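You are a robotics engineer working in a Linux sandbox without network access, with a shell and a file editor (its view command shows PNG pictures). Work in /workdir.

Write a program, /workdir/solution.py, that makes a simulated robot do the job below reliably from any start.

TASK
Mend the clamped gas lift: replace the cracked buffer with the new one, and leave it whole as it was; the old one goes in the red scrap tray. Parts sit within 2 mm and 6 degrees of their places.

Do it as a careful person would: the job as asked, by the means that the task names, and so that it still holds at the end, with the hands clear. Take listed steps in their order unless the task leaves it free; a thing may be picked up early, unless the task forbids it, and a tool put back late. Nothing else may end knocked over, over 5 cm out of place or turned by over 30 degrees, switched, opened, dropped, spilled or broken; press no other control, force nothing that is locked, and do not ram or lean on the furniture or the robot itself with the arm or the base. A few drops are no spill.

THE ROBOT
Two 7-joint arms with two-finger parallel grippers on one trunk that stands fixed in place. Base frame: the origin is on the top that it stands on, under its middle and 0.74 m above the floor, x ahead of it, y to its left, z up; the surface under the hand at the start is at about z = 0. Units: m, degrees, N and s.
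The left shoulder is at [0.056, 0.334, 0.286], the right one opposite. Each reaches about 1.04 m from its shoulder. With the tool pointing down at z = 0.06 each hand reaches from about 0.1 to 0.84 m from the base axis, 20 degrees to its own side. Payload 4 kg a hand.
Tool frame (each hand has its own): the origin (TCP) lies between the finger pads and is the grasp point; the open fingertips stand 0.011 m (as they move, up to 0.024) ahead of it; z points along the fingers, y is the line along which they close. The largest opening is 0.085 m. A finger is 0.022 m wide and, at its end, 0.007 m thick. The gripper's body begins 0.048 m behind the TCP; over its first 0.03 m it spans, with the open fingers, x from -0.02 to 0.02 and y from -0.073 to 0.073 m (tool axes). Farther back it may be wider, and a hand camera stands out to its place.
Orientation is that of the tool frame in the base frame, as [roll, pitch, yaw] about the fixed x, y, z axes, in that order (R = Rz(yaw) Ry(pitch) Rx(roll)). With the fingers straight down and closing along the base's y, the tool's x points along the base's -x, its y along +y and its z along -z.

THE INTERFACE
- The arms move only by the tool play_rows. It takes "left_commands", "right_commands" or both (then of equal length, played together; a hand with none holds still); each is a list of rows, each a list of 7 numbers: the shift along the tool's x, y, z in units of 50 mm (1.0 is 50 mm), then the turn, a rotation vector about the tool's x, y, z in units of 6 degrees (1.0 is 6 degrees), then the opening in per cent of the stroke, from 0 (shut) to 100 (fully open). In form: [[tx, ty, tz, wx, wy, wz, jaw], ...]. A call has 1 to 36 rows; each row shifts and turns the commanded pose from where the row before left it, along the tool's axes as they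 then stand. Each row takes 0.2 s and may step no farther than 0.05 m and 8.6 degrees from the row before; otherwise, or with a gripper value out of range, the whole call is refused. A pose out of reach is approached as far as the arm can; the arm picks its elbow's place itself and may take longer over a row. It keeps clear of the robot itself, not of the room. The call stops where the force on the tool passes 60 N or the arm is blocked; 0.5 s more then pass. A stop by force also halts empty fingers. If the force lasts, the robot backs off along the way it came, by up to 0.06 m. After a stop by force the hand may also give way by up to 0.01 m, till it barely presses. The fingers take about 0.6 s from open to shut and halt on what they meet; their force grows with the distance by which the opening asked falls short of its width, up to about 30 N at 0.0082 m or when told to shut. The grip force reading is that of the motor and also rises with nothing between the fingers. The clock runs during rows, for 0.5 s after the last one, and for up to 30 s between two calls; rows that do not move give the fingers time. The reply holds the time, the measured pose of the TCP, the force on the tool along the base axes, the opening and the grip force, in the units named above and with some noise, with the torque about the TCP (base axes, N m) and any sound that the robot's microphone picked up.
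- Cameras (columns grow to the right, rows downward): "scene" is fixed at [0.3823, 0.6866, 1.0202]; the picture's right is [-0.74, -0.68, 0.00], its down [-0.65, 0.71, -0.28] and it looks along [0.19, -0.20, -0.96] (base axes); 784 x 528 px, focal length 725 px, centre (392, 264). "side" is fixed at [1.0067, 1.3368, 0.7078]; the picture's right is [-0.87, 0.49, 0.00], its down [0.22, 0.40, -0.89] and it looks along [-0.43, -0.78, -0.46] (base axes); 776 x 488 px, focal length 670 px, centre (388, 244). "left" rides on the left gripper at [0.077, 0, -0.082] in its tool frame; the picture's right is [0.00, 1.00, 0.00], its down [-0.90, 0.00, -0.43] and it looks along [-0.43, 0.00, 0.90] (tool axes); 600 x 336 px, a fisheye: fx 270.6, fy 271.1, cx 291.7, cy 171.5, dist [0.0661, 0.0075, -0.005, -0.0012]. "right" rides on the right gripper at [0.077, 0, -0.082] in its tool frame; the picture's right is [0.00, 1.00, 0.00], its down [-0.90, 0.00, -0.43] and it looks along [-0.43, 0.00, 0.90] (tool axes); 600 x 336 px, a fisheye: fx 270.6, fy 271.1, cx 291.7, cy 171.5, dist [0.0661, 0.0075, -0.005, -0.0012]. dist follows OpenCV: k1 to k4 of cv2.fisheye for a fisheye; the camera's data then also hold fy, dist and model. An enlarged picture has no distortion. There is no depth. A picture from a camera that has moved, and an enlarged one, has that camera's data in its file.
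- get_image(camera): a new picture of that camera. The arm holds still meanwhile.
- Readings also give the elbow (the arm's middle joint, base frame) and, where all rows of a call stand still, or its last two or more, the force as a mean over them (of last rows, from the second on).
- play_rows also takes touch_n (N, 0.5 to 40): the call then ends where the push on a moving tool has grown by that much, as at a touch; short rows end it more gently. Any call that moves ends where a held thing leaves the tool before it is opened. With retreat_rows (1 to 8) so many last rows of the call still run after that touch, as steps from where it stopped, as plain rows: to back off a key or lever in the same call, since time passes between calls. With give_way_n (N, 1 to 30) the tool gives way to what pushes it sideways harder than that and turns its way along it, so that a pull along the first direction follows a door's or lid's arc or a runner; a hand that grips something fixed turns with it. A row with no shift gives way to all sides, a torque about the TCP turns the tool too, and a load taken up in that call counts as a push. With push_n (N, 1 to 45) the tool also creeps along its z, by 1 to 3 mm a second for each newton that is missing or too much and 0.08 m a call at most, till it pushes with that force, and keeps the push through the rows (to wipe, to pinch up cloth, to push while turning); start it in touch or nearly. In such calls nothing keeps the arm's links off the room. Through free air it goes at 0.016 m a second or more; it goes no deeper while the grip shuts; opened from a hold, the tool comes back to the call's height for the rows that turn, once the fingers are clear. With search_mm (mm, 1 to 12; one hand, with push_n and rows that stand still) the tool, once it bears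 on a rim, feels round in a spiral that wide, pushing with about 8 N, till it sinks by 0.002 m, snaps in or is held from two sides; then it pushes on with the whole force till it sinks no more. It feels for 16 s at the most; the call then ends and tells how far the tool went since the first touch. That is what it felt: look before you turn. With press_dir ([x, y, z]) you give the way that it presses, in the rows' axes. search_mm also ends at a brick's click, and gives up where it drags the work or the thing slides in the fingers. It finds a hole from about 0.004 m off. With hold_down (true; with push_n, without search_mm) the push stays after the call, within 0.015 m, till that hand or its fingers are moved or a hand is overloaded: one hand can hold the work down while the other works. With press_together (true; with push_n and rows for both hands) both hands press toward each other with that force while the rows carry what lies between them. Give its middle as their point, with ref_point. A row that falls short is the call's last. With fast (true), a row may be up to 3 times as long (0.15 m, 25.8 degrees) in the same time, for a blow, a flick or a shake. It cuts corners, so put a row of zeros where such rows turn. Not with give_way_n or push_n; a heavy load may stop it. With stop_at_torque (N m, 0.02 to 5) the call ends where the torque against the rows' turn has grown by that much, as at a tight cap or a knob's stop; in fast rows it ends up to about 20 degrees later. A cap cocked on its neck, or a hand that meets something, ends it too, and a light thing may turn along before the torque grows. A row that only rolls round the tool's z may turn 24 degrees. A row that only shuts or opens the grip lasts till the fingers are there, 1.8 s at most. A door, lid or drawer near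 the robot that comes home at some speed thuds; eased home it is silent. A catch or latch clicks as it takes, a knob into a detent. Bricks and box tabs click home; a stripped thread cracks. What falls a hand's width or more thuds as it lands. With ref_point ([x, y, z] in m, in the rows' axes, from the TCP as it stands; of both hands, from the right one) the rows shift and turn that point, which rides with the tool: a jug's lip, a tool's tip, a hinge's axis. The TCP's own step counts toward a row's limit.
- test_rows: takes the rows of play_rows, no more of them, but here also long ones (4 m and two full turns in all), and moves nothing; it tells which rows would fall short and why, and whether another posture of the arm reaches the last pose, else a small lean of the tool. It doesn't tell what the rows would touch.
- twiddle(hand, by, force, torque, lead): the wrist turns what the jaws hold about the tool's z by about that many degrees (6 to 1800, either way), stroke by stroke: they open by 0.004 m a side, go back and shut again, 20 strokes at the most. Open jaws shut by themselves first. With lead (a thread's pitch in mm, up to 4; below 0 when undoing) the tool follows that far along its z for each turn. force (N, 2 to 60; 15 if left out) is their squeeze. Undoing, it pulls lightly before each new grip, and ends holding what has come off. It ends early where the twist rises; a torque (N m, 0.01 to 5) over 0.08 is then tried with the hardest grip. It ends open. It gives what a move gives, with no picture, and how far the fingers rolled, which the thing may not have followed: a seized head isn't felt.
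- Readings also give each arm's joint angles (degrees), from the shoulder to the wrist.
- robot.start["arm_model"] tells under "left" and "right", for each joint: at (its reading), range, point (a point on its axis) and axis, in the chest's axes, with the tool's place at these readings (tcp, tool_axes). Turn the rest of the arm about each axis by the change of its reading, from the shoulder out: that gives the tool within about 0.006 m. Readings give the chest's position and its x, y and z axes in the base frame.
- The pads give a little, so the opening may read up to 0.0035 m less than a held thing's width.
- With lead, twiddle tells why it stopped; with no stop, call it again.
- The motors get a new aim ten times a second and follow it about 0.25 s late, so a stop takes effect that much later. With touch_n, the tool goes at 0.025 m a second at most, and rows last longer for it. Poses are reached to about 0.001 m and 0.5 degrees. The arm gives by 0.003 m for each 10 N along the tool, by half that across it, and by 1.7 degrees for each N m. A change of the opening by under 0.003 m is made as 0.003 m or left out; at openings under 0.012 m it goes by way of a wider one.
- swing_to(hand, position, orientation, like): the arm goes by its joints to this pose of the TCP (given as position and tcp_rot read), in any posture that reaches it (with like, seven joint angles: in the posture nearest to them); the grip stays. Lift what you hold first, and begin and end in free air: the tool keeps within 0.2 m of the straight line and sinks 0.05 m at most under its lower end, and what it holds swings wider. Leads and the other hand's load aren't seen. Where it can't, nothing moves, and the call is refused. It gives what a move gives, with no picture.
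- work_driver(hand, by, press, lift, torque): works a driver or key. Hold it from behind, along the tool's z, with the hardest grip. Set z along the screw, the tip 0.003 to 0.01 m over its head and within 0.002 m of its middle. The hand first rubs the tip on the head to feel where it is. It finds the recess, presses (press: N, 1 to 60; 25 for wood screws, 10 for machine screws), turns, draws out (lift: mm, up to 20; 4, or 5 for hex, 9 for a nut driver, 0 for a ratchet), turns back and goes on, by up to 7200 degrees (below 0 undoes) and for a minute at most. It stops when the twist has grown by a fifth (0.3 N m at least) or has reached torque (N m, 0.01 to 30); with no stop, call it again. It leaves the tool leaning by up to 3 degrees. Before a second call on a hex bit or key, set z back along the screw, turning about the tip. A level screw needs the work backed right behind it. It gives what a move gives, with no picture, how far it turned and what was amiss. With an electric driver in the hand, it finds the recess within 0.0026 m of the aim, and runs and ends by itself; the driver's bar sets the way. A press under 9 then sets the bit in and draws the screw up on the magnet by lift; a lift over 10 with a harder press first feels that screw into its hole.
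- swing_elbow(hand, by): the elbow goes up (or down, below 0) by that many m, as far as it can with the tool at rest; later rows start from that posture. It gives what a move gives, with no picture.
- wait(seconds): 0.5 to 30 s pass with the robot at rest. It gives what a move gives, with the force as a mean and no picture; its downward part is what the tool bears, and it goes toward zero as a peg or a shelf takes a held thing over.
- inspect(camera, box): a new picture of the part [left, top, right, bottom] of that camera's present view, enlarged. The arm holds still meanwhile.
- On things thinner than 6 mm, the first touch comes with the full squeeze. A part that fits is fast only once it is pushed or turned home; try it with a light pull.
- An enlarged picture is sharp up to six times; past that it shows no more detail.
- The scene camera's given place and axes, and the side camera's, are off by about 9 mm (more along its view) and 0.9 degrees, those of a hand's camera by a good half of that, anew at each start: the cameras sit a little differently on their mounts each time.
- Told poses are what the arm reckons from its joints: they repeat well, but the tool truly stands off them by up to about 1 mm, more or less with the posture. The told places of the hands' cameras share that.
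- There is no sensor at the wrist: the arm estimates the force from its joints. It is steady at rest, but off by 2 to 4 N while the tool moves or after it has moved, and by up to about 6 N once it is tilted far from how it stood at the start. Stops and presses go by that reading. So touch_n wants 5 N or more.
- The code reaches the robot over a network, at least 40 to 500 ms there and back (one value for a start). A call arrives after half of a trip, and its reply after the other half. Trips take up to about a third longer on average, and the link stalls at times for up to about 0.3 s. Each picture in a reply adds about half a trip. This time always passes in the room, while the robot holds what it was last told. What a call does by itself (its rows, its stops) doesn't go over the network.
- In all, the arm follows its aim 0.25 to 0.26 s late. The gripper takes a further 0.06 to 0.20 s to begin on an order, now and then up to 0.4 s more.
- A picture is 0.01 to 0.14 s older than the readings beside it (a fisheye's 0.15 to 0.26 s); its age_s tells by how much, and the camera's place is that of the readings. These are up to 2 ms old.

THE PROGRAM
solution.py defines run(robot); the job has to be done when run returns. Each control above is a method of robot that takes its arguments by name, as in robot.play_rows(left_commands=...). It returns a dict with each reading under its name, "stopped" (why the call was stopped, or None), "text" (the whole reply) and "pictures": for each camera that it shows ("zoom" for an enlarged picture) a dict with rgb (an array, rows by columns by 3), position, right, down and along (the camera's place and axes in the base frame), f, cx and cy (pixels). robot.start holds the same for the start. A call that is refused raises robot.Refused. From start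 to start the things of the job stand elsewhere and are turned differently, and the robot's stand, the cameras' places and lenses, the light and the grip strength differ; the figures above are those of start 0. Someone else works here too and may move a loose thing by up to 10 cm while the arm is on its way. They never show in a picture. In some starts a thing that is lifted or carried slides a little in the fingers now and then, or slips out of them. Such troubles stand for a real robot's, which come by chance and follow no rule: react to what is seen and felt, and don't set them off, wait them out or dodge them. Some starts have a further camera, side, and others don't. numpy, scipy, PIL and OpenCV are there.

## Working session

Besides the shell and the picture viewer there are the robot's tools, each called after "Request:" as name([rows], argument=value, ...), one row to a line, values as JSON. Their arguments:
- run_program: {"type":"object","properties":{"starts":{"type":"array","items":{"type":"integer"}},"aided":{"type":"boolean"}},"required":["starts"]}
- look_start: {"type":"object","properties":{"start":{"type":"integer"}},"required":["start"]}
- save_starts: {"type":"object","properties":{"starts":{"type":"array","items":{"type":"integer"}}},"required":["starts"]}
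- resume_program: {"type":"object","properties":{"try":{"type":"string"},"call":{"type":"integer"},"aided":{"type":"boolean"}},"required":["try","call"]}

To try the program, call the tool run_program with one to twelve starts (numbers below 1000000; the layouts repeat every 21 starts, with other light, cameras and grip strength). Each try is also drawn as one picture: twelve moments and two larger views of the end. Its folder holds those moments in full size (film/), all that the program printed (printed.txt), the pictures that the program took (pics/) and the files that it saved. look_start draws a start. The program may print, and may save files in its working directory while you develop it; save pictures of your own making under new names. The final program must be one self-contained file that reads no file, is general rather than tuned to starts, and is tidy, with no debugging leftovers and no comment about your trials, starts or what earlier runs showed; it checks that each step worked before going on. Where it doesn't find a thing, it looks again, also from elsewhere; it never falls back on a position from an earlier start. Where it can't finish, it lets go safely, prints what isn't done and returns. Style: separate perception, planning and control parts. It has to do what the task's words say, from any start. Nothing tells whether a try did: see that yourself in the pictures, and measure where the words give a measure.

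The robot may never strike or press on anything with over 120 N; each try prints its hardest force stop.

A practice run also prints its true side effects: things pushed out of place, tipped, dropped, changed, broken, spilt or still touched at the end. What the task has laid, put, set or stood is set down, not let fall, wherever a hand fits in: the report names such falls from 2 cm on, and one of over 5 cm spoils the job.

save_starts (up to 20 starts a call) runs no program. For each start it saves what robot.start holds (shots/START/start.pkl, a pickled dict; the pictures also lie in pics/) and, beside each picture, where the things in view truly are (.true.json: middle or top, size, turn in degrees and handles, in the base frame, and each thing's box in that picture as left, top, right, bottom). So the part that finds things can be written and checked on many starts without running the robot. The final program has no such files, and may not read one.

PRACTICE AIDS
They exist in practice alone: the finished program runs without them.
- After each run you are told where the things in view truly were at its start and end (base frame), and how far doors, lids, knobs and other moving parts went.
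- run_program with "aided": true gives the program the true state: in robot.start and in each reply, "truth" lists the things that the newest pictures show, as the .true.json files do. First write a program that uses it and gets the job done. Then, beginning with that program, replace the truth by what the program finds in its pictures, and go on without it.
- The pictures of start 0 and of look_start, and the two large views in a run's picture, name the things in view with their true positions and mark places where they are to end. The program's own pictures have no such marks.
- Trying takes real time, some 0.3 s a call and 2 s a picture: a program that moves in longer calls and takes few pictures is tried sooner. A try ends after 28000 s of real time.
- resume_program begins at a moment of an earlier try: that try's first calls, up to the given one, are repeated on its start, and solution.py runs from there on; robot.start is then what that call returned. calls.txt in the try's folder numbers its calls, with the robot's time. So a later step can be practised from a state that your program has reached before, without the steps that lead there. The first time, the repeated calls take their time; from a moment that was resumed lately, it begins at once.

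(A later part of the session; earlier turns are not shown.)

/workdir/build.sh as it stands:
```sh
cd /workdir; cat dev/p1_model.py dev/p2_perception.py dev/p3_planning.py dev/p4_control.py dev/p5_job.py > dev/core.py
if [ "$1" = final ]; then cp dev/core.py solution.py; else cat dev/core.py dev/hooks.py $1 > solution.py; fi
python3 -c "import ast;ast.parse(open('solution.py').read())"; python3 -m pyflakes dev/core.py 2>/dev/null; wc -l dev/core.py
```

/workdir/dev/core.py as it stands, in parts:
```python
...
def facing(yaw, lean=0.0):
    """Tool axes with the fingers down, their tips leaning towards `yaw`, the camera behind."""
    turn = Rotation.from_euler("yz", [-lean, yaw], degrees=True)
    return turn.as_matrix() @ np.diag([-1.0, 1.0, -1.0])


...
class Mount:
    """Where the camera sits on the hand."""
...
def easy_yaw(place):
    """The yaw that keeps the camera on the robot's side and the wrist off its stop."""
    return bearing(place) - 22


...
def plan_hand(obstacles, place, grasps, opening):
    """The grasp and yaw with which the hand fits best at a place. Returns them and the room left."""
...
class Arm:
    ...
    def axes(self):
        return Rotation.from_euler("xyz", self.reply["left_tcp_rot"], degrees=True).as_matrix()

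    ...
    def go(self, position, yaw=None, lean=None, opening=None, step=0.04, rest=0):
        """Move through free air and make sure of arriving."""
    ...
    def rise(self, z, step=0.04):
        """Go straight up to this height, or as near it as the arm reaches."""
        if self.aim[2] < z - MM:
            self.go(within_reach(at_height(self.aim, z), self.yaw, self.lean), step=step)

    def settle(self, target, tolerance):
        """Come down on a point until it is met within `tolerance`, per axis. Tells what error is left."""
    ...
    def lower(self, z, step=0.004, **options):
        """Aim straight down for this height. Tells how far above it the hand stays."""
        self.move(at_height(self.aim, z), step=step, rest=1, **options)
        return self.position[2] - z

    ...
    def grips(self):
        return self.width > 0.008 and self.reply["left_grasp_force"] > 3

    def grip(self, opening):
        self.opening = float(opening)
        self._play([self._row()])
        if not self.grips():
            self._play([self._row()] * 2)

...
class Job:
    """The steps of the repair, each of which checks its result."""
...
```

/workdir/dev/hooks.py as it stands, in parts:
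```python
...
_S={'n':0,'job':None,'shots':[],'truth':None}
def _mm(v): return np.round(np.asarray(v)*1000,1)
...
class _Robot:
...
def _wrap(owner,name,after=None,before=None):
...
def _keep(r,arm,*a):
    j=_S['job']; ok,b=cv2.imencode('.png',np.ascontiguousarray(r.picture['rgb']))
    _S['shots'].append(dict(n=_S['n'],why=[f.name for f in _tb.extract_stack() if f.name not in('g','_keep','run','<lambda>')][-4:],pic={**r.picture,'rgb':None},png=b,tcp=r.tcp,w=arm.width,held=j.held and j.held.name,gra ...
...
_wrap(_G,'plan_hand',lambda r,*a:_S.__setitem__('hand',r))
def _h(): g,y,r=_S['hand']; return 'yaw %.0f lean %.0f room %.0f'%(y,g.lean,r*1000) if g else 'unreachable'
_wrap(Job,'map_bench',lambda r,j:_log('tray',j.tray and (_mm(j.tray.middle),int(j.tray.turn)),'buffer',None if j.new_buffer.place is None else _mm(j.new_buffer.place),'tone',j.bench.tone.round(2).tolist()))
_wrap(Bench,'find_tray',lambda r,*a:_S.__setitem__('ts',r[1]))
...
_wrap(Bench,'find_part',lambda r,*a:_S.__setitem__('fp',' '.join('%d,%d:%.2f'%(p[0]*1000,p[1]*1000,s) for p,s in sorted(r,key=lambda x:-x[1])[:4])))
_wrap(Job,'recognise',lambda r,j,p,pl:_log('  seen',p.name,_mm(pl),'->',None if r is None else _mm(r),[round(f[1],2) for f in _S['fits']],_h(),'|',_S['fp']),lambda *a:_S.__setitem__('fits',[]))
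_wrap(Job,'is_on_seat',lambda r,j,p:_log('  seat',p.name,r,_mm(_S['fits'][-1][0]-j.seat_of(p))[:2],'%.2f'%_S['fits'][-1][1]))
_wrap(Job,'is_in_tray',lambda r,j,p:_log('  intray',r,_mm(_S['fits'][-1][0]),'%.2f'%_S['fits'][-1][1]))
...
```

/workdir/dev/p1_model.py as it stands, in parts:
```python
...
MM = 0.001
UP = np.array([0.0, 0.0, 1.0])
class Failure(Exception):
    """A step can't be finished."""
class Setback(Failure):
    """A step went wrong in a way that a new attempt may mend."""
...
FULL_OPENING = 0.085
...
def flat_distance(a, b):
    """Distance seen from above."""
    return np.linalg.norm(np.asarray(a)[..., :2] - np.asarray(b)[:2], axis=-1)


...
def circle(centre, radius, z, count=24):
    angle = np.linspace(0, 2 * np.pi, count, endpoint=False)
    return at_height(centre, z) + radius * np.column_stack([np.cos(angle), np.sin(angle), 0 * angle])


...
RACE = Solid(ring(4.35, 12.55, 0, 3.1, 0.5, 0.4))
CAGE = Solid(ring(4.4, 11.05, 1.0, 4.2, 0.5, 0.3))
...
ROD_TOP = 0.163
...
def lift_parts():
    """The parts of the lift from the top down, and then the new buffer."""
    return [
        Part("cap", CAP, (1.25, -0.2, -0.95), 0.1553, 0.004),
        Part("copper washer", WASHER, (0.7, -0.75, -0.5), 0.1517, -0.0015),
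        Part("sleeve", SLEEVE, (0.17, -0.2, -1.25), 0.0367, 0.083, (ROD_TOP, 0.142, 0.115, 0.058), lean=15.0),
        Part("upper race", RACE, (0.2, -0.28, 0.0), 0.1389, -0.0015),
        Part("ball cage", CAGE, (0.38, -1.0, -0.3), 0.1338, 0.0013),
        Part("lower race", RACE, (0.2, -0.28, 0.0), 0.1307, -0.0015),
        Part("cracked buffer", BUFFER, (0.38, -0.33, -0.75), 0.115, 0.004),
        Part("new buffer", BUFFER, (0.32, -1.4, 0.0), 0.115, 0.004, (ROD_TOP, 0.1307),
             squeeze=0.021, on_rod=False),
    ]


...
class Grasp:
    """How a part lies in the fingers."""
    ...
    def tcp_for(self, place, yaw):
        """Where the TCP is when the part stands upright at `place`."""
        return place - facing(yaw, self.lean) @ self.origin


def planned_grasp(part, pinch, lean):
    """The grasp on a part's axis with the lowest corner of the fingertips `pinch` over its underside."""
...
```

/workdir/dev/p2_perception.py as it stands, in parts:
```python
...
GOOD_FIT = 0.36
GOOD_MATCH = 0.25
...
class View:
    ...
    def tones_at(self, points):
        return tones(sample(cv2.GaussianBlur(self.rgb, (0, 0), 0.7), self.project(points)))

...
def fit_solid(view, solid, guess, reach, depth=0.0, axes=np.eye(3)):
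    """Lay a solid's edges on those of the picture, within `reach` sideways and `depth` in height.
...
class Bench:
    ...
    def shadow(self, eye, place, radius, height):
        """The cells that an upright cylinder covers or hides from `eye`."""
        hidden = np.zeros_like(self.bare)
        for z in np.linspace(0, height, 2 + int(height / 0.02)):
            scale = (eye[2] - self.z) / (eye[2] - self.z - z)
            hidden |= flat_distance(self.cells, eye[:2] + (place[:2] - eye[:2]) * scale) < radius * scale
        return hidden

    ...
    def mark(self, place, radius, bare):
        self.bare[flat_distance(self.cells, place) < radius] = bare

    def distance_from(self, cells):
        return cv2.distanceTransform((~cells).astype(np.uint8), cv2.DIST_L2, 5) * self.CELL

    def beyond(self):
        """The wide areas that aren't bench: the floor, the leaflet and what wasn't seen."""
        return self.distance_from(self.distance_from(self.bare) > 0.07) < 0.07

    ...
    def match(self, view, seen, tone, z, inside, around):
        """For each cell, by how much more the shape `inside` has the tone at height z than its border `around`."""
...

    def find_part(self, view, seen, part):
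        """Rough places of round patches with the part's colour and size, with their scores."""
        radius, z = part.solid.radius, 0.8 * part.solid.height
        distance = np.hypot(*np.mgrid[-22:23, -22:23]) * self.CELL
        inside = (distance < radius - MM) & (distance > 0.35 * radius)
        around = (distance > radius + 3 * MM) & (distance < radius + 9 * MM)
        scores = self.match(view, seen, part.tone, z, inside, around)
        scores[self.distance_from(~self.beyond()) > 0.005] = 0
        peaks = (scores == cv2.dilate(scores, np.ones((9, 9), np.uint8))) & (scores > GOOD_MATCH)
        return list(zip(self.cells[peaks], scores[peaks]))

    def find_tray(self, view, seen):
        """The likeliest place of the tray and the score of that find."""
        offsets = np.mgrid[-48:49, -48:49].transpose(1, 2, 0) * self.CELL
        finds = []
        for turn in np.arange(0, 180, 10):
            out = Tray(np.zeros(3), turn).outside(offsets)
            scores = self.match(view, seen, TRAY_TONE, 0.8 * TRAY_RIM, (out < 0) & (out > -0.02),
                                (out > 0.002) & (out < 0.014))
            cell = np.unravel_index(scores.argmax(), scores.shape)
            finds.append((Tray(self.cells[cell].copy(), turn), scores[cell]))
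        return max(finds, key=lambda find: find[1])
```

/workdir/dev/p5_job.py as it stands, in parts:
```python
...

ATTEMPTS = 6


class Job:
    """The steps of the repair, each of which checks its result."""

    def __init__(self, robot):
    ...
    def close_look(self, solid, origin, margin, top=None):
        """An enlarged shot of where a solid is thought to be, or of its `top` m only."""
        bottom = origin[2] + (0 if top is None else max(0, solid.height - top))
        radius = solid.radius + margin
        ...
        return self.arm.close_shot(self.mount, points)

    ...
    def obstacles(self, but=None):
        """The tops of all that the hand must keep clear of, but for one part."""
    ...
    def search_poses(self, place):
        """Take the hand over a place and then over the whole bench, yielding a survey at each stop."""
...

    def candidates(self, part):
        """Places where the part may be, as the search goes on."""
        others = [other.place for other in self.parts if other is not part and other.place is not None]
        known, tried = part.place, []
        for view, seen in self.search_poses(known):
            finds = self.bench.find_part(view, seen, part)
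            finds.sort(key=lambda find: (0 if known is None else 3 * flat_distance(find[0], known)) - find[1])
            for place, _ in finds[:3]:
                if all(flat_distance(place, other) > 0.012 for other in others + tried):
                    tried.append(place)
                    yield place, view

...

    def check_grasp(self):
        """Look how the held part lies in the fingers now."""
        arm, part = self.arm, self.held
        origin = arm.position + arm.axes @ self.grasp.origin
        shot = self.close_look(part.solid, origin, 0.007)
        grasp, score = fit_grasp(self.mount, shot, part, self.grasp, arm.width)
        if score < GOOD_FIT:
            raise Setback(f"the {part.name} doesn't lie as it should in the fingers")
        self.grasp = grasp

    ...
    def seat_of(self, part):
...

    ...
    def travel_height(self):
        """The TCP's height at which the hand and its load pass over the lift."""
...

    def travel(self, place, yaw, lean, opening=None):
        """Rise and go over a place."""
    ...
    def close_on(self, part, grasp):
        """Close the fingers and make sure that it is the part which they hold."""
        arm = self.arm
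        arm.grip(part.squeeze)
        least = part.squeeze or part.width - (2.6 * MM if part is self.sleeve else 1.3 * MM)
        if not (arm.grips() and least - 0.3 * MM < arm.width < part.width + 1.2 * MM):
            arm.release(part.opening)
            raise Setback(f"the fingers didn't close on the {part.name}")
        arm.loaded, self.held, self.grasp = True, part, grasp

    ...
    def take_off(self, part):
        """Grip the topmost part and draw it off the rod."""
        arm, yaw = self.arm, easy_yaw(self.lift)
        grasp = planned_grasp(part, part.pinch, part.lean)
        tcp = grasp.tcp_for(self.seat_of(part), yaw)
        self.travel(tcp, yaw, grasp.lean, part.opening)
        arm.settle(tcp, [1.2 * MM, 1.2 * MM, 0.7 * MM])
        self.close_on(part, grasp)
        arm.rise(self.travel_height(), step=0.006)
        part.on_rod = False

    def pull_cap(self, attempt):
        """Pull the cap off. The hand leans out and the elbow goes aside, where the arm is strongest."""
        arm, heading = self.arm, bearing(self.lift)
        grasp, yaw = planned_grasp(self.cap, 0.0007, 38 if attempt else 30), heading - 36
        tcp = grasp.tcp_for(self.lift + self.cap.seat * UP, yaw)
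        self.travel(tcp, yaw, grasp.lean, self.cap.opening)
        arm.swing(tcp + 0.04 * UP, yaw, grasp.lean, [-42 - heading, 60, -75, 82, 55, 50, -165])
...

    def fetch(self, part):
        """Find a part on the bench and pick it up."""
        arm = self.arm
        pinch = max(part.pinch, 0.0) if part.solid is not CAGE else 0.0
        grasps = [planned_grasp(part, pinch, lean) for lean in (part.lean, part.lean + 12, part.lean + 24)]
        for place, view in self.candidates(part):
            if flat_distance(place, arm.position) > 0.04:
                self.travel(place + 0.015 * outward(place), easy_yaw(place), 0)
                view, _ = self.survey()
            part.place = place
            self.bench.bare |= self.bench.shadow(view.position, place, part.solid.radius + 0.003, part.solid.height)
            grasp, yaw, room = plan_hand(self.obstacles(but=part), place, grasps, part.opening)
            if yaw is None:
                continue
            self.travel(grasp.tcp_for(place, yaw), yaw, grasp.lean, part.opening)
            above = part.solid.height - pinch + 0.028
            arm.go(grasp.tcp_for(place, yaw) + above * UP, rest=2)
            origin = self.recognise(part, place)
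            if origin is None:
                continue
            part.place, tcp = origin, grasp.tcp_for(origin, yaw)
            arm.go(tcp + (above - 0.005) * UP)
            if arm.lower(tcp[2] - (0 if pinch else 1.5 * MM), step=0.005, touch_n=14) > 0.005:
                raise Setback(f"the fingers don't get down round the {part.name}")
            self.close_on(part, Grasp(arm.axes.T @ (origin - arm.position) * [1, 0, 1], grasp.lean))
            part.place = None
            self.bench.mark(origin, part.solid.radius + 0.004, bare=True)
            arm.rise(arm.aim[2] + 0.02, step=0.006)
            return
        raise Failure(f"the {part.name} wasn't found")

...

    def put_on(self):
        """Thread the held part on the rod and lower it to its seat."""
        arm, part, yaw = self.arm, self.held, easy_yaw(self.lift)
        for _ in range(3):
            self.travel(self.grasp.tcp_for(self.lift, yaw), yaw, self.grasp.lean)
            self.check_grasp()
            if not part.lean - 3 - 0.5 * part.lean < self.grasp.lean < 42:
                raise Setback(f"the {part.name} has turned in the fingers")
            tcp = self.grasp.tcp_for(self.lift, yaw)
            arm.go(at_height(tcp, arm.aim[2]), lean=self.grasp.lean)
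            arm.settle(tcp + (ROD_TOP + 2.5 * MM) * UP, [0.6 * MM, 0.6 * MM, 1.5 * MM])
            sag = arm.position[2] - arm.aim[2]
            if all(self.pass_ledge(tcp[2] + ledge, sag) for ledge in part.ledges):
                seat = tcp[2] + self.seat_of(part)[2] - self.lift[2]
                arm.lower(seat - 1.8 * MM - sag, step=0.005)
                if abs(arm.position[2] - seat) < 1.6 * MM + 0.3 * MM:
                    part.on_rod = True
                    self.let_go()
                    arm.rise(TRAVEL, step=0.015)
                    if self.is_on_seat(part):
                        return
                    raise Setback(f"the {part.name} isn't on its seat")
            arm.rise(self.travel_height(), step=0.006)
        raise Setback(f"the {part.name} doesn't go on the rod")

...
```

```bash
cd /workdir; python3 - <<'EOF'
import re
s=open('dev/p1_model.py').read()
s=s.replace('0.1338, 0.0013),','0.1338, 0.0006),')
s=s.replace('(1.25, -0.2, -0.95), 0.1553','(1.1, -0.26, -0.95), 0.1553')
open('dev/p1_model.py','w').write(s)

s=open('dev/p2_perception.py').read()
old=s[s.index('    def find_part(self'):s.index('    def find_tray(self')]
new='''    def find_part(self, view, seen, part):
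        """Rough places of round patches with the part's colour and size, with their scores."""
        radius, z = part.solid.radius, 0.8 * part.solid.height
        distance = np.hypot(*np.mgrid[-22:23, -22:23]) * self.CELL
        inside = (distance < radius - MM) & (distance > 0.35 * radius)
        around = (distance > radius + 3 * MM) & (distance < radius + 9 * MM)
        scores = self.match(view, seen, part.tone, z, inside, around)
        scores -= 0.4 * self.match(view, seen, (0, 0, 0), z, inside, around)
        scores[self.distance_from(~self.beyond()) > 0.005] = 0
        peaks = (scores == cv2.dilate(scores, np.ones((9, 9), np.uint8))) & (scores > GOOD_MATCH)
        return list(zip(self.cells[peaks], scores[peaks]))

'''
s=s.replace(old,new)
open('dev/p2_perception.py','w').write(s)

s=open('dev/p5_job.py').read()
old=s[s.index('    def candidates(self'):s.index('    def check_grasp(self')]
new='''    def locate(self, part):
        """Find a part that is off the rod, and end with the hand over it."""
        others = [other.place for other in self.parts if other is not part and other.place is not None]
        for _ in range(3):
            known = part.place
            for view, seen in self.search_poses(known):
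                finds = self.bench.find_part(view, seen, part)
                finds.sort(key=lambda find: (0 if known is None else flat_distance(find[0], known)) - find[1])
                places = [place for place, _ in finds if all(flat_distance(place, other) > 0.012 for other in others)]
                if known is not None and flat_distance(known, self.arm.position) < 0.04:
                    places.insert(0, known)
                place = next(filter(is_found, (self.recognise(part, place) for place in places[:4])), None)
                if place is not None:
                    break
            else:
                break
            part.place = place
            if flat_distance(place, self.arm.position) < 0.04:
                self.bench.bare |= self.bench.shadow(view.position, place, part.solid.radius + 0.003,
                                                     part.solid.height)
                return place
        raise Failure(f"the {part.name} wasn't found")

    def recognise(self, part, place):
        """Where exactly the part stands, if it is what a close look at this place shows."""
        view = self.mount.view(self.close_look(part.solid, place, 0.010, top=0.05))
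        origin, score = fit_solid(view, part.solid, place, 0.009)
        if score < 1.25 * GOOD_FIT:
            raised = fit_solid(view, part.solid, place + 0.006 * UP, 0.012, 0.008)
            if raised[1] > score + 0.08 and raised[0][2] > place[2] + 1.5 * MM:
                origin, score = raised
        face = circle(origin, 0.8 * part.solid.radius, origin[2] + 0.95 * part.solid.height)
        tone = np.median(view.tones_at(face), axis=0) - self.bench.tone
        nearest = min(self.parts, key=lambda other: np.linalg.norm((tone - other.tone) * [1, 1, 0.4]))
        return origin if score > GOOD_FIT and nearest.tone == part.tone else None

    def shows_on_seat(self, part):
        """Look from where the hand is whether the part is on the rod, where it belongs."""
        seat = self.seat_of(part)
        view = self.mount.view(self.close_look(part.solid, seat, 0.008, top=0.04))
        origin, score = fit_solid(view, part.solid, seat, 1.5 * MM)
        return score > 0.85 * GOOD_FIT and flat_distance(origin, seat) < 1.6 * MM

    def is_on_seat(self, part):
        self.travel(self.lift, easy_yaw(self.lift), 0, FULL_OPENING)
        return self.shows_on_seat(part)

'''
s=s.replace(old,new)
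old=s[s.index('    def fetch(self'):s.index('    def put_on(self')]
new='''    def fetch(self, part):
        """Find a part on the bench and pick it up."""
        arm, place = self.arm, self.locate(part)
        pinch = part.pinch if part.solid.height > 0.01 else 0.0
        grasps = [planned_grasp(part, pinch, part.lean + more) for more in (0, 12, 24)]
        grasp, yaw, room = plan_hand(self.obstacles(but=part), place, grasps, part.opening)
        if room < -0.002:
            raise Failure(f"the hand can't get at the {part.name}")
        above = part.solid.height - pinch + 0.028
        self.travel(grasp.tcp_for(place, yaw), yaw, grasp.lean, part.opening)
        arm.go(grasp.tcp_for(place, yaw) + above * UP, rest=2)
        origin = self.recognise(part, place)
        if origin is None:
            raise Setback(f"the {part.name} isn't where it was")
        tcp = grasp.tcp_for(origin, yaw)
        arm.go(tcp + (above - 0.005) * UP)
        if arm.lower(tcp[2] - (0 if pinch else 1.5 * MM), step=0.005, touch_n=14) > 0.005:
            raise Setback(f"the fingers don't get down round the {part.name}")
        self.close_on(part, Grasp(arm.axes.T @ (origin - arm.position) * [1, 0, 1], grasp.lean))
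        part.place = None
        self.bench.mark(origin, part.solid.radius + 0.004, bare=True)
        arm.rise(arm.aim[2] + 0.02, step=0.006)

'''
s=s.replace(old,new)
s=s.replace('''        least = part.squeeze or part.width - (2.6 * MM if part is self.sleeve else 1.3 * MM)
        if not (arm.grips() and least - 0.3 * MM < arm.width < part.width + 1.2 * MM):''','''        if not (arm.grips() and -3.5 * MM < arm.width - part.width < 1.2 * MM):''')
s=s.replace('''        self.close_on(part, grasp)
        arm.rise(self.travel_height(), step=0.006)
        part.on_rod = False
''','''        self.close_on(part, grasp)
        if part.solid in (RACE, CAGE):
            below = self.parts[self.parts.index(part) + 1]
            arm.rise(tcp[2] + ROD_TOP - 0.003 - part.seat, step=0.006)
            if not self.shows_on_seat(below):
                arm.lower(tcp[2] + MM)
                raise Setback(f"the {below.name} clings to the {part.name}")
        arm.rise(self.travel_height(), step=0.006)
        part.on_rod = False
''')
s=s.replace('''ATTEMPTS = 6
''','''ATTEMPTS = 6


def is_found(place):
    return place is not None
''')
open('dev/p5_job.py','w').write(s)

s=open('dev/hooks.py').read()
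s=s.replace("_wrap(Job,'is_on_seat'","_wrap(Job,'shows_on_seat'")
s=s.replace("[round(f[1],2) for f in _S['fits']],_h(),'|',_S['fp'])","[round(f[1],2) for f in _S['fits']],_tone(j,p),'|',_S.pop('fp',None) or _h())")
s=s.replace("def _h():","""def _tone(j,p):
    s=_S['last']; v=j.mount.view(s); o=_S['fits'][0][0]
    return (np.median(v.tones_at(circle(o,0.8*p.solid.radius,o[2]+0.95*p.solid.height)),axis=0)-j.bench.tone).astype(float).round(2).tolist()
def _h():""")
s=s.replace("    j=_S['job']; ok,b=","    _S['last']=r; j=_S['job']; ok,b=")
s=s.replace("j.bench.tone.round(2).tolist()))","j.bench.tone.astype(float).round(2).tolist()))")
open('dev/hooks.py','w').write(s)
EOF
sh build.sh
```

```text
1328 dev/core.py
```

Request:
run_program(starts=[0], aided=true)

```text
start 0: the program ran to its end; ended at 486 s after 309 calls; force stops 0; side effects: none; picture: runs/020_start0/film.png
truly, at the start (base frame, m): new buffer middle [0.555, 0.419, 0.008], turned 96.0 degrees; outer sleeve middle [0.708, 0.508, 0.094], turned -135.0 degrees; copper washer middle [0.708, 0.508, 0.153], turned -135.0 degrees; retaining cap middle [0.708, 0.508, 0.163], turned -135.0 degrees; scrap tray top [0.606, 0.536, 0.004], turned -151.0 degrees
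truly, at the end (base frame, m): new buffer middle [0.708, 0.508, 0.123], turned -165.0 degrees; bearing race middle [0.708, 0.508, 0.133], turned 92.0 degrees; ball cage middle [0.448, 0.434, 0.003], turned -135.0 degrees; bearing race middle [0.459, 0.369, 0.002], turned -126.0 degrees; outer sleeve middle [0.424, 0.29, 0.058], turned -157.0 degrees; copper washer middle [0.574, 0.357, 0.001], turned 124.0 degrees; retaining cap middle [0.623, 0.392, 0.007], turned -145.0 degrees; cracked buffer middle [0.606, 0.534, 0.012], turned 170.0 degrees; scrap tray top [0.606, 0.536, 0.004], turned -151.0 degrees; red scrap tray middle [0.606, 0.536, 0.013], turned -151.0 degrees; leaflet middle [0.712, 0.251, 0.133], turned -137.0 degrees
```

```bash
cd /workdir; D=$(ls -d runs/* | tail -1); cat $D/printed.txt | cut -c1-200 | grep -v '^ *$'
```

```text
[16] calib [ 73.6  -1.  -72.1] [-0.1 -0.1  0.2] [707.8 508.3   0. ] misfit 0.1
[20]   felt 193.3 exp 193.3 F 6.4
[27] tray (array([605.8, 536.3,   0. ]), 30) buffer [553.8 418.3   0. ] tone [-0.18, 0.12, 4.96]
[29]    ! swing_to p [702.7 510.3 223.1] F [2.1, 0.4, -1.1] w 0.0289 q [ -55   57  -70   73   45   54 -166]
[32] grip cap w 17.7 g 29.9 z 182.7 settle [ 0.2 -0.1  0. ]/2
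[33]    ! play_rows heard: pop p [702.9 510.4 228.3] F [1.2, 2.7, -3.0] w 0.0177 q [ -53   52  -60   72   33   51 -158]
[34]    ! swing_to p [702.6 510.1 227.8] F [1.4, -0.2, -1.7] w 0.0177 q [ -34   40  -16   74  -14   47 -127]
[39]   set [621.8 392.3   0. ] yaw -31 lean 30 room 12 q [ -36   47  -26  105  -20   12 -109]
[44] grip copper washer w 27.6 g 29.7 z 174.2 settle [0.2 0.  0.1]/2
[52]   set [573.8 356.3   0. ] yaw -110 lean 0 room 12 q [-13  46 -17  90  17  46 -82]
[57] grip sleeve w 49.6 g 30.0 z 142.7 settle [-0.2  0.4 -0.1]/2
[59]   grasp [ 27.    0.  102.7] -> [ 27.4   0.3 102.6] lean 15.0->15.4 score 0.61 w 49.6
[64]   set [423.8 290.3   0. ] yaw -29 lean 15 room 12 q [  -9   16  -11  130  -12   21 -141]
[69] grip upper race w 24.9 g 30.1 z 161.8 settle [ 0.1  0.  -0. ]/2
[71]   seat ball cage True [0.2 0.3] 0.47
[79]   set [501.8 458.3   0. ] yaw -6 lean 0 room 12 q [ -14   39    4  103   -4   38 -154]
[84] grip ball cage w 21.7 g 29.2 z 158.6 settle [ 0.5 -0.1  0.1]/2
[86]   seat lower race True [-0.2  0.4] 0.48
[94]   set [447.8 434.3   0. ] yaw -8 lean 0 room 12 q [ -12   34    4  114   -4   31 -153]
[101] grip lower race w 24.9 g 29.6 z 154.1 settle [ 0.1 -0.1 -0.5]/4
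[103]   seat cracked buffer True [0.  0.3] 0.42
[111]   set [513.8 374.3   0. ] yaw -152 lean 0 room 11 q [-21  42 -23 103  24  40 -44]
[116] grip cracked buffer w 23.6 g 29.8 z 142.8 settle [ 0.4 -0.1  0.4]/2
[119]   tray [605.8 534.3   0. ] 30 0.71
[124]   set [605.8 534.3   4. ] yaw -62 lean 0 room 12 q [ -23   51   -5   74    5   55 -101]
[127]   tray [607.8 536.3   0. ] 30 0.59
[128]   intray True [605.8 534.4   4. ] 0.58
[131]   seen new buffer [553.8 418.3   0. ] -> [554.2 418.5   0. ] [0.66] [0.31, -1.37, 0.05] | 553,418:1.21 569,358:0.49 449,434:0.43 619,392:0.37
[134]   seen new buffer [554.2 418.5   0. ] -> [554.3 418.7   0. ] [0.64] [0.31, -1.36, 0.06] | yaw -102 lean 0 room 12
[137] grip new buffer w 22.0 g 3.2 z 26.8 settle 
[138] SETBACK in move : it left the fingers p [554.1 418.8  46.8] aim [554.3 418.7  48.1] w 0.022 q [-19  45 -14  94  14  43 -79]
[138] RECOVER new buffer
[143]   seen new buffer [554.1 418.8   0. ] -> [553.7 418.8   0. ] [0.66] [0.31, -1.36, 0.18] | 553,418:1.20 569,358:0.49 447,434:0.45 619,392:0.38
[146]   seen new buffer [553.7 418.8   0. ] -> [554.1 418.7   0. ] [0.64] [0.31, -1.38, 0.13] | yaw -87 lean 0 room 12
[149] grip new buffer w 22.8 g 4.5 z 26.2 settle 
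[155]   grasp [-0.3  0.  25.8] -> [ 0.4  0.3 25.3] lean 0.0->0.0 score 0.61 w 22.8
[159]   ledge True -3.7 F [-0.1, 0.2, -2.3] settle [ 0.4 -0.  -0.3]/2
[161]   ledge False -0.3 F [-2.3, 0.0, 3.0] settle 
[164]   grasp [ 0.4  0.3 25.3] -> [ 0.5  0.3 25.1] lean 0.0->0.3 score 0.58 w 23.6
[168]   ledge True -2.4 F [0.6, 2.1, -0.8] settle [-0.  -0.2  1.1]/2
[170]   ledge False 0.3 F [-1.3, 1.3, 4.0] settle 
[173]   grasp [ 0.5  0.3 25.1] -> [ 0.8  0.3 24.9] lean 0.3->1.0 score 0.58 w 23.6
[177]   ledge True -2.9 F [-1.7, -0.5, 0.5] settle [0.3 0.3 0.3]/2
[179]   ledge False 1.0 F [-0.6, 0.1, 2.7] settle 
[180] SETBACK in put_on : the new buffer doesn't go on the rod p [708.5 507.6 207.2] aim [708.3 508.  207. ] w 0.0236 q [ -14   57    6   32   -5   90 -156]
[180] RECOVER new buffer
[187]   set [579.8 428.3   0. ] yaw -72 lean 1 room 12 q [ -16   46   -8   88    7   47 -103]
[191]   seen new buffer [579.8 428.3   0. ] -> [580.4 427.7   0. ] [0.66] [0.31, -1.35, 0.15] | 579,426:1.16 571,360:0.46 619,392:0.35 513,376:0.33
[194]   seen new buffer [580.4 427.7   0. ] -> [580.4 427.8   0. ] [0.64] [0.31, -1.4, 0.19] | yaw -72 lean 0 room 12
[197] grip new buffer w 22.8 g 4.0 z 28.7 settle 
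[201]   grasp [ 0.4  0.  28.5] -> [ 1.6  0.3 27.1] lean 0.0->0.3 score 0.59 w 22.8
[205]   ledge True -3.9 F [0.8, 1.1, -2.6] settle [ 0.1  0.2 -0.6]/2
[211]   grasp [ 1.6  0.3 27.1] -> [ 5.1  0.2 21.8] lean 0.3->2.1 score 0.49 w 22.8
[215]   ledge True -3.2 F [-3.0, -0.7, -2.1] settle [-0.3  0.  -0.7]/2
[218]   seated dz [-0.5  0.4  1.8] F [-3.0, 1.1, 5.2]
[222]   seat new buffer True [-0.3  0.2] 0.54
[225]   seen lower race [513.8 374.3   0. ] -> [513.  373.8   0. ] [0.6] [0.14, -0.21, -0.06] | 511,374:0.88 445,434:0.80 457,368:0.66 571,356:0.38
[228]   seen lower race [513.  373.8   0. ] -> [513.6 374.2   0. ] [0.61] [0.15, -0.23, -0.08] | yaw -17 lean 0 room 12
[231] grip lower race w 24.9 g 29.9 z 23.9 settle 
[235]   grasp [-0.9  0.  22.8] -> [-0.6  0.3 23.8] lean 0.0->0.0 score 0.59 w 24.9
[239]   ledge True -3.3 F [4.4, 1.5, -1.3] settle [ 0.4 -0.2 -0.5]/2
[240]   seated dz [0.1 0.2 0.4] F [0.4, 0.4, 2.9]
[244]   seat lower race True [ 0.  -0.1] 0.49
[247]   seen ball cage [447.8 434.3   0. ] -> None [0.72] [0.19, -0.26, -0.2] | 445,434:0.56 457,368:0.37
[248]   seen ball cage [445.8 434.3   0. ] -> None [0.72] [0.19, -0.27, -0.13] | yaw -17 lean 0 room 12
[249]   seen ball cage [457.8 368.3   0. ] -> None [0.29, 0.51] [0.15, -0.22, 0.02] | yaw -17 lean 0 room 12
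[252]   seen ball cage [447.8 434.3   0. ] -> None [0.74] [0.21, -0.29, -0.14] | 445,434:0.55 571,356:0.51 457,368:0.36
[253]   seen ball cage [445.8 434.3   0. ] -> None [0.74] [0.2, -0.28, -0.07] | yaw -17 lean 0 room 12
[254]   seen ball cage [457.8 368.3   0. ] -> None [0.3, 0.54] [0.14, -0.21, -0.05] | yaw -17 lean 0 room 12
[257]   seen ball cage [445.8 434.3   0. ] -> None [0.72] [0.22, -0.32, -0.15] | 445,434:0.55 457,368:0.36
[258]   seen ball cage [457.8 368.3   0. ] -> None [0.32, 0.54] [0.15, -0.22, 0.0] | yaw -17 lean 0 room 12
[261]   seen ball cage [709.8 696.3   0. ] -> None [0.16, 0.17] [0.31, -0.45, -0.16] | 573,358:0.57 621,390:0.40 709,696:0.33 749,732:0.33
[262]   seen ball cage [749.8 732.3   0. ] -> None [0.2, 0.26] [0.31, -0.46, -0.06] | yaw -17 lean 0 room 12
[263]   seen ball cage [825.8 578.3   0. ] -> None [0.12, 0.12] [0.3, -0.46, -0.05] | yaw -17 lean 0 room 12
[266]   seen ball cage [445.8 434.3   0. ] -> None [0.73] [0.22, -0.33, -0.05] | 445,434:0.54 571,356:0.49 621,390:0.39 709,694:0.33
[267]   seen ball cage [457.8 368.3   0. ] -> None [0.29, 0.5] [0.14, -0.18, -0.01] | yaw -17 lean 0 room 12
[268]   seen ball cage [709.8 694.3   0. ] -> None [0.18, 0.19] [0.31, -0.46, -0.16] | yaw -17 lean 0 room 12
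[269]   seen ball cage [745.8 658.3   0. ] -> None [0.14, 0.14] [0.32, -0.52, -0.21] | yaw -17 lean 0 room 12
[272]   seen ball cage [447.8 434.3   0. ] -> None [0.73] [0.22, -0.32, -0.18] | 445,432:0.51 571,356:0.46 457,368:0.34
[273]   seen ball cage [445.8 432.3   0. ] -> None [0.73] [0.22, -0.34, -0.14] | yaw -17 lean 0 room 12
[274]   seen ball cage [457.8 368.3   0. ] -> None [0.31, 0.56] [0.15, -0.21, -0.09] | yaw -17 lean 0 room 12
[277]   seen ball cage [837.8 570.3   0. ] -> None [0.08, 0.09] [0.32, -0.5, -0.09] | 577,358:0.54 619,392:0.37 837,570:0.34 747,736:0.29
[278]   seen ball cage [709.8 700.3   0. ] -> None [0.13, 0.13] [0.29, -0.4, -0.01] | yaw -17 lean 0 room 12
[279]   seen ball cage [747.8 736.3   0. ] -> None [0.16, 0.22] [0.29, -0.41, -0.03] | yaw -17 lean 0 room 12
[282]   seen ball cage [447.8 436.3   0. ] -> None [0.75] [0.24, -0.48, 0.01] | 447,436:0.57 573,358:0.49 623,392:0.40 711,698:0.31
[283]   seen ball cage [719.8 554.3   0. ] -> None [0.22, 0.26] [0.03, -0.26, -0.51] | yaw -17 lean 0 room 12
[284]   seen ball cage [711.8 698.3   0. ] -> None [0.18, 0.2] [0.3, -0.44, -0.0] | yaw -17 lean 0 room 12
[285]   seen ball cage [745.8 662.3   0. ] -> None [0.1, 0.1] [0.32, -0.5, -0.19] | yaw -17 lean 0 room 12
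[288]   seen ball cage [447.8 434.3   0. ] -> None [0.75] [0.23, -0.38, -0.04] | 447,436:0.58 571,358:0.53 459,370:0.27
[289]   seen ball cage [447.8 436.3   0. ] -> None [0.75] [0.22, -0.38, -0.04] | yaw -17 lean 0 room 12
[290]   seen ball cage [459.8 370.3   0. ] -> None [0.3, 0.51] [0.12, -0.15, -0.02] | yaw -17 lean 0 room 12
[293]   seen ball cage [445.8 436.3   0. ] -> None [0.74] [0.22, -0.46, 0.2] | 445,436:0.67 781,626:0.39 909,568:0.30 873,532:0.29
[294]   seen ball cage [781.8 626.3   0. ] -> None [0.1, 0.09] [0.33, -0.51, -0.11] | yaw -17 lean 0 room 12
[295]   seen ball cage [873.8 532.3   0. ] -> None [0.19, 0.22] [0.3, -0.47, -0.14] | yaw -17 lean 0 room 12
[296]   seen ball cage [909.8 568.3   0. ] -> None [0.13, 0.13] [0.31, -0.49, -0.08] | yaw -17 lean 0 room 12
[299]   seen ball cage [445.8 436.3   0. ] -> None [0.71] [0.22, -0.37, -0.2] | 445,436:0.59 571,358:0.45 621,390:0.38 803,600:0.36
[300]   seen ball cage [803.8 600.3   0. ] -> None [0.12, 0.12] [0.31, -0.48, -0.1] | yaw -17 lean 0 room 12
[301]   seen ball cage [753.8 516.3   0. ] -> None [0.25, 0.27] [0.04, -0.28, -0.49] | yaw -17 lean 0 room 12
[302]   seen ball cage [871.8 532.3   0. ] -> None [0.22, 0.24] [0.3, -0.47, -0.1] | yaw -17 lean 0 room 12
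[305]   seen ball cage [447.8 434.3   0. ] -> None [0.73] [0.22, -0.33, -0.11] | 445,436:0.53 571,358:0.46 621,392:0.38 457,370:0.29
[306]   seen ball cage [445.8 436.3   0. ] -> None [0.73] [0.21, -0.3, -0.12] | yaw -17 lean 0 room 12
[307]   seen ball cage [457.8 370.3   0. ] -> None [0.32, 0.52] [0.14, -0.21, -0.05] | yaw -17 lean 0 room 12
[308]   seen ball cage [827.8 574.3   0. ] -> None [0.16, 0.16] [0.3, -0.46, -0.04] | yaw -17 lean 0 room 12
Stopped: the ball cage wasn't found. Not done: fit the ball cage; fit the upper race; fit the sleeve; fit the copper washer; fit the cap; press the cap home; check the scrap tray.
calls 309 pics 95 cpu 24 real 652
```

```bash
cd /workdir; cut -c1-200 runs/009_start0/printed.txt | head -24; python3 - <<'EOF'
import pickle,cv2,numpy as np
L=pickle.load(open('runs/020_start0/log.pkl','rb'))
ims=[]
for s in L['shots']:
    if s['n'] in (155,164,173,201,211,222):
        print(s['n'],s['tcp'],[(t['name'],t['centre'],t['tilt'],t['size']) for t in s['truth'] if t['name']=='new buffer'])
        ims.append(cv2.resize(cv2.imdecode(s['png'],1)[...,::-1],(400,400)))
cv2.imwrite('tmp/a.png',np.vstack([np.hstack(ims[:3]),np.hstack(ims[3:])]))
EOF
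```

```text
5 new down e [-0.4 -0.8  0.6] a [-0.1 -0.   0.2] z 0.0269 F [-1.8, 2.1, -0.6] w 0.0304 g 0.0
6 grip e [-0.5 -0.8  0.7] a [-0.1 -0.   0.2] z 0.027 F [-1.8, 1.9, 0.3] w 0.0192 g 30.0
10 over e [-0.6 -0.3 -0.7] a [ 0.  -0.1  0.1] z 0.2043 F [0.3, 0.4, -1.7] w 0.0192 g 29.8
   T new buffer [0.707, 0.508, 0.185] [0.024, 0.024, 0.015] 120.0 0 [0.177, 0.193]
13 near e [-0.3  0.  -0.8] a [-0.  -0.   0.1] z 0.1922 F [0.1, 1.5, -1.9] w 0.0192 g 29.2
16 in e [-0.7  0.  -0.2] a [ 0.  -0.1  0.1] z 0.1828 F [0.9, 1.0, -2.8] w 0.022 g 30.2
17 seat e [-0.2  0.2  1.8] a [ 0.1 -0.2  0.1] z 0.1418 F [0.5, 4.3, 3.4] w 0.0232 g 30.1
   T new buffer [0.708, 0.508, 0.123] [0.024, 0.024, 0.015] 120.0 0 [0.115, 0.13]
28 r2 down e [-0.6 -0.5  0.7] a [ 0.  -0.1  0.1] z 0.024 F [-0.3, -0.6, 0.0] w 0.0352 g 0.1
29 grip e [-0.5 -0.6  0.9] a [ 0.  -0.1  0.1] z 0.0242 F [-0.2, -0.7, 0.3] w 0.0249 g 29.9
33 over e [-0.4 -0.7 -0.7] a [ 0.  -0.1  0.1] z 0.2043 F [-1.0, 0.9, -2.2] w 0.0249 g 29.4
   T bearing race [0.707, 0.507, 0.182] [0.025, 0.025, 0.003] -135.0 0 [0.18, 0.183]
36 near e [-0.3 -0.9  0.1] a [ 0.  -0.1  0.1] z 0.1903 F [-0.3, 1.4, -0.3] w 0.0249 g 29.7
39 in e [-0.3  0.   0.7] a [ 0.2 -0.2  0.1] z 0.1809 F [2.3, 4.6, -0.8] w 0.0249 g 30.0
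40 seat e [-0.4  0.   1.8] a [ 0.2 -0.3  0.1] z 0.155 F [0.7, 2.3, 2.4] w 0.0249 g 29.7
   T bearing race [0.708, 0.508, 0.133] [0.025, 0.025, 0.003] -135.0 0 [0.131, 0.134]
51 cage down e [-0.4 -1.  -0.6] a [-0.2  0.1  0.1] z 0.0238 F [0.1, 0.1, -0.9] w 0.0315 g 0.0
52 grip e [-0.4 -1.  -0.3] a [-0.1  0.1  0.1] z 0.0241 F [-0.2, 1.3, -1.1] w 0.022 g 29.8
56 over e [-0.1 -0.4 -1.2] a [-0.2  0.1  0.1] z 0.2038 F [-1.0, 1.0, 0.5] w 0.022 g 29.6
   T ball cage [0.708, 0.507, 0.183] [0.022, 0.022, 0.005] -134.0 0 [0.18, 0.185]
59 near e [-0.6 -0.9 -0.8] a [-0.2  0.1  0.1] z 0.1893 F [-1.2, 1.6, -0.8] w 0.022 g 29.6
62 in e [-0.2  0.1 -0.6] a [-0.1 -0.1  0.1] z 0.1795 F [0.9, 3.4, -0.2] w 0.022 g 29.8
63 seat e [-0.2  0.2  1.9] a [ 0.  -0.1  0.2] z 0.158 F [1.4, 3.1, 4.5] w 0.022 g 29.5
   T ball cage [0.708, 0.508, 0.137] [0.022, 0.022, 0.005] -133.0 0 [0.134, 0.139]
155 [0.7077 0.5079 0.2058] [('new buffer', [0.708, 0.508, 0.187], 0, [0.024, 0.024, 0.015])]
164 [0.7081 0.5082 0.2066] [('new buffer', [0.709, 0.508, 0.188], 1, [0.024, 0.024, 0.015])]
173 [0.7083 0.5079 0.2072] [('new buffer', [0.709, 0.508, 0.189], 1, [0.024, 0.024, 0.015])]
201 [0.709  0.5082 0.2081] [('new buffer', [0.709, 0.508, 0.186], 0, [0.024, 0.024, 0.015])]
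211 [0.7094 0.5075 0.207 ] [('new buffer', [0.708, 0.508, 0.19], 0, [0.024, 0.024, 0.015])]
222 [0.7074 0.508  0.2072] [('new buffer', [0.708, 0.508, 0.123], 0, [0.024, 0.024, 0.015])]
```

View /workdir/tmp/a.png

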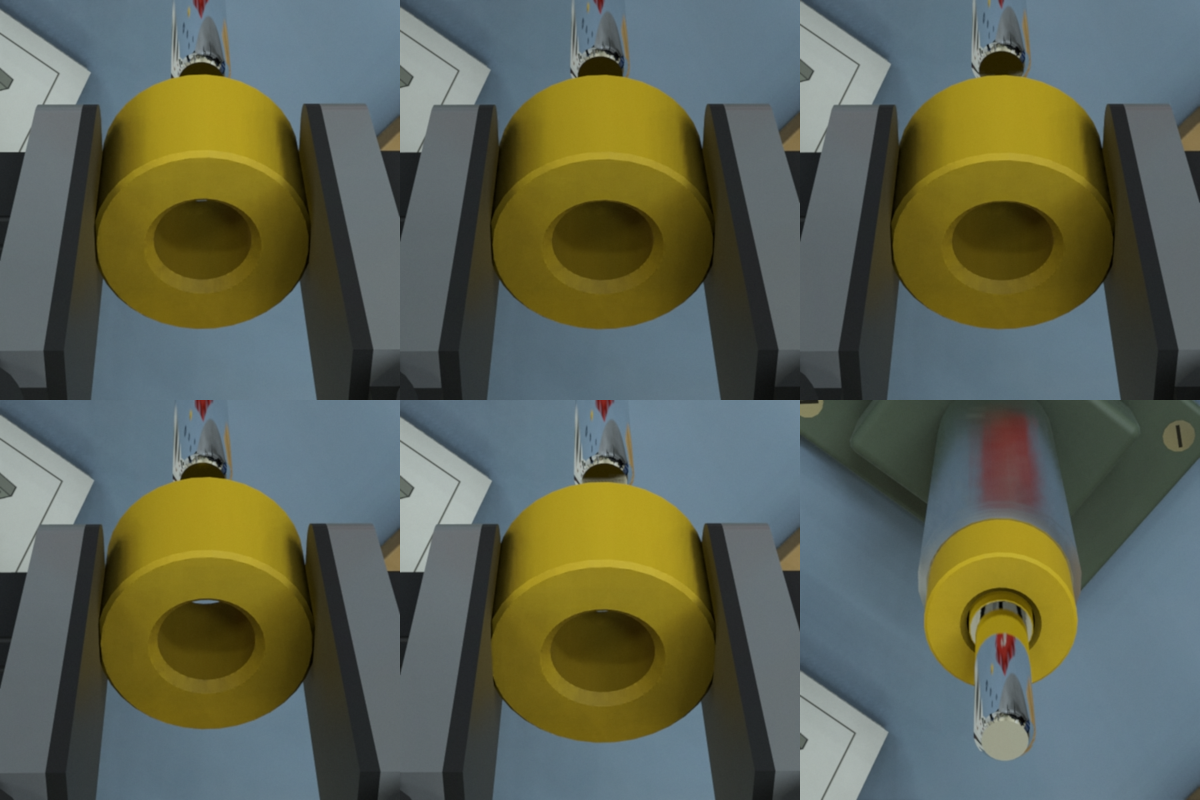

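```bash
cd /workdir; cat > dev/x1.py <<'EOF'


def run(robot):
    robot=_Robot(robot)
    job=Job(robot); arm=job.arm; arm.opening=0.021
    job.lift=np.array([0.7078,0.5083,0.0]); job.mount=Mount(np.array([0.0736,-0.0010,-0.0721])-Mount.OFFSET,np.radians([-0.1,-0.1,0.2]))
    part=job.held=job.new_buffer; job.grasp=Grasp(np.array([0.0004,0,0.0253]),0); yaw=easy_yaw(job.lift)
    R=facing(yaw)
    for sq in (0,18.5):
        arm.grip(sq*MM); print('sq',sq,arm.width,arm.reply['left_grasp_force'])
        for dx,dy in ((0,0),(0.6,0),(-0.6,0),(0,0.6),(0,-0.6),(1.2,0),(-1.2,0)):
            if dx==0 and dy==0: job.check_grasp(); 
            tcp=job.grasp.tcp_for(job.lift,yaw)+R@[dx*MM,dy*MM,0]
            e=arm.settle(tcp+(ROD_TOP+0.0025)*UP,[0.4*MM,0.4*MM,1.5*MM]); out=[]
            for z in (0.159,0.150,0.134,0.128,0.125,0.122,0.118):
                lag=arm.lower(tcp[2]+z,step=0.003); out.append('%.1f/%.1f'%(lag*1000,arm.width*1000))
                if lag>0.007: break
            print(dx,dy,'e',_mm(R.T@e),*out,'F',arm.reply['left_force'])
            arm.rise(0.205,step=0.008)
        job.check_grasp()
    print(' '*2500)
EOF
sh build.sh dev/x1.py
```

```text
1328 dev/core.py
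```

Request:
resume_program(try="020_start0", call=154, aided=true)

```text
start 0: the program ran to its end; ended at 531 s after 158 calls; force stops 0; side effects: gl stop is still touched; picture: runs/021_start0/film.png
truly, at the start (base frame, m): new buffer middle [0.555, 0.419, 0.008], turned 96.0 degrees; outer sleeve middle [0.708, 0.508, 0.094], turned -135.0 degrees; copper washer middle [0.708, 0.508, 0.153], turned -135.0 degrees; retaining cap middle [0.708, 0.508, 0.163], turned -135.0 degrees; scrap tray top [0.606, 0.536, 0.004], turned -151.0 degrees
truly, at the end (base frame, m): new buffer middle [0.709, 0.507, 0.19], turned -164.0 degrees; bearing race middle [0.514, 0.374, 0.002], turned 82.0 degrees; ball cage middle [0.448, 0.434, 0.003], turned -135.0 degrees; bearing race middle [0.459, 0.369, 0.002], turned -126.0 degrees; outer sleeve middle [0.424, 0.29, 0.058], turned -157.0 degrees; copper washer middle [0.574, 0.357, 0.001], turned 124.0 degrees; retaining cap middle [0.623, 0.392, 0.007], turned -145.0 degrees; cracked buffer middle [0.606, 0.534, 0.012], turned 170.0 degrees; scrap tray top [0.606, 0.536, 0.004], turned -151.0 degrees; red scrap tray middle [0.606, 0.536, 0.013], turned -151.0 degrees; leaflet middle [0.712, 0.251, 0.133], turned -137.0 degrees
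```

```bash
cd /workdir; D=$(ls -d runs/* | tail -1); cat $D/printed.txt | cut -c1-200 | grep -v '^ *$'; python3 mont.py tmp/a.png 4 0.55 $D/pics/*zoom.png
```

```text
sq 0 0.0199 28.4
[2]   grasp [ 0.4  0.  25.3] -> [-0.1  0.4 26. ] lean 0.0->-0.3 score 0.59 w 19.9
0 0 e [ 0.1 -0.2  0.8] 0.6/19.9 0.6/23.6 0.7/23.6 0.9/23.6 0.5/23.6 0.5/23.6 0.9/23.6 F [2.1, 0.8, -1.3]
0.6 0 e [-0.1  0.2  0.7] 0.4/23.6 0.7/23.6 0.2/23.6 0.6/23.6 1.1/23.6 0.5/23.6 0.9/23.6 F [-0.8, -0.2, -0.8]
-0.6 0 e [-0.1 -0.1 -0.5] 0.7/23.6 0.3/23.6 0.3/23.6 1.5/23.6 1.4/23.6 1.0/23.6 1.4/23.6 F [0.5, 0.2, -1.2]
0 0.6 e [-0.2  0.  -0.2] 0.8/23.6 0.7/23.6 0.3/23.6 2.3/23.6 0.3/23.6 0.7/23.6 0.4/23.6 F [-1.2, 0.7, -0.7]
0 -0.6 e [ 0.1 -0.1 -0.1] 0.6/23.6 0.5/23.6 0.5/23.6 0.9/23.6 0.7/23.6 -0.0/23.6 0.6/23.6 F [1.7, 0.7, -0.6]
1.2 0 e [ 0.  -0.1  0.7] 0.5/23.6 0.6/23.6 -0.0/23.6 1.0/23.6 1.9/23.6 2.2/23.6 1.2/23.6 F [1.5, -0.7, -0.6]
-1.2 0 e [0.1 0.  0.3] 2.0/23.6 -0.0/23.6 2.3/23.6 2.6/23.6 5.6/23.6 8.5/23.6 F [-4.6, 1.6, 9.0]
[80]   grasp [-0.1  0.4 26. ] -> [-0.4  0.4 25.8] lean -0.3->-0.3 score 0.57 w 23.6
sq 18.5 0.0236 16.0
[82]   grasp [-0.4  0.4 25.8] -> [-0.2  0.4 25.6] lean -0.3->-0.3 score 0.58 w 23.6
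0 0 e [-0.  -0.3  0.3] -0.2/23.6 0.6/23.6 -0.2/23.6 -0.5/23.6 0.2/23.6 -0.6/23.6 0.2/23.6 F [1.0, 3.0, -0.4]
0.6 0 e [0.4 0.1 0.1] 0.1/23.6 0.1/23.6 0.3/23.6 0.3/23.6 0.2/23.6 -0.1/23.6 -0.0/23.6 F [0.7, 1.0, -2.2]
-0.6 0 e [-0.1  0.2  0.9] 0.6/23.6 0.2/23.6 0.2/23.6 3.2/23.6 6.0/23.6 8.3/23.2 F [-3.6, 0.2, 7.2]
0 0.6 e [-0.1  0.4 -0. ] 0.8/23.2 0.8/23.2 0.7/23.2 0.7/23.2 0.3/23.2 0.6/23.2 0.5/23.2 F [0.0, -0.1, -2.6]
0 -0.6 e [-0.4  0.   0.7] 1.1/23.2 1.4/23.2 0.6/23.2 0.8/23.2 0.7/23.2 1.1/23.2 1.1/23.2 F [0.1, 0.1, 0.4]
1.2 0 e [-0.2  0.3  1. ] 1.1/23.2 1.5/23.2 1.0/23.2 1.9/23.2 2.7/23.2 2.7/23.2 1.3/23.2 F [2.0, 1.6, -2.8]
-1.2 0 e [-0.3 -0.1  0.4] 4.2/22.4 3.1/22.0 1.3/22.0 3.5/22.0 4.4/22.0 7.3/22.0 F [-6.4, 0.0, 6.6]
[157]   grasp [-0.2  0.4 25.6] -> [ 4.7  0.3 19.9] lean -0.3->8.4 score 0.40 w 22.0
```

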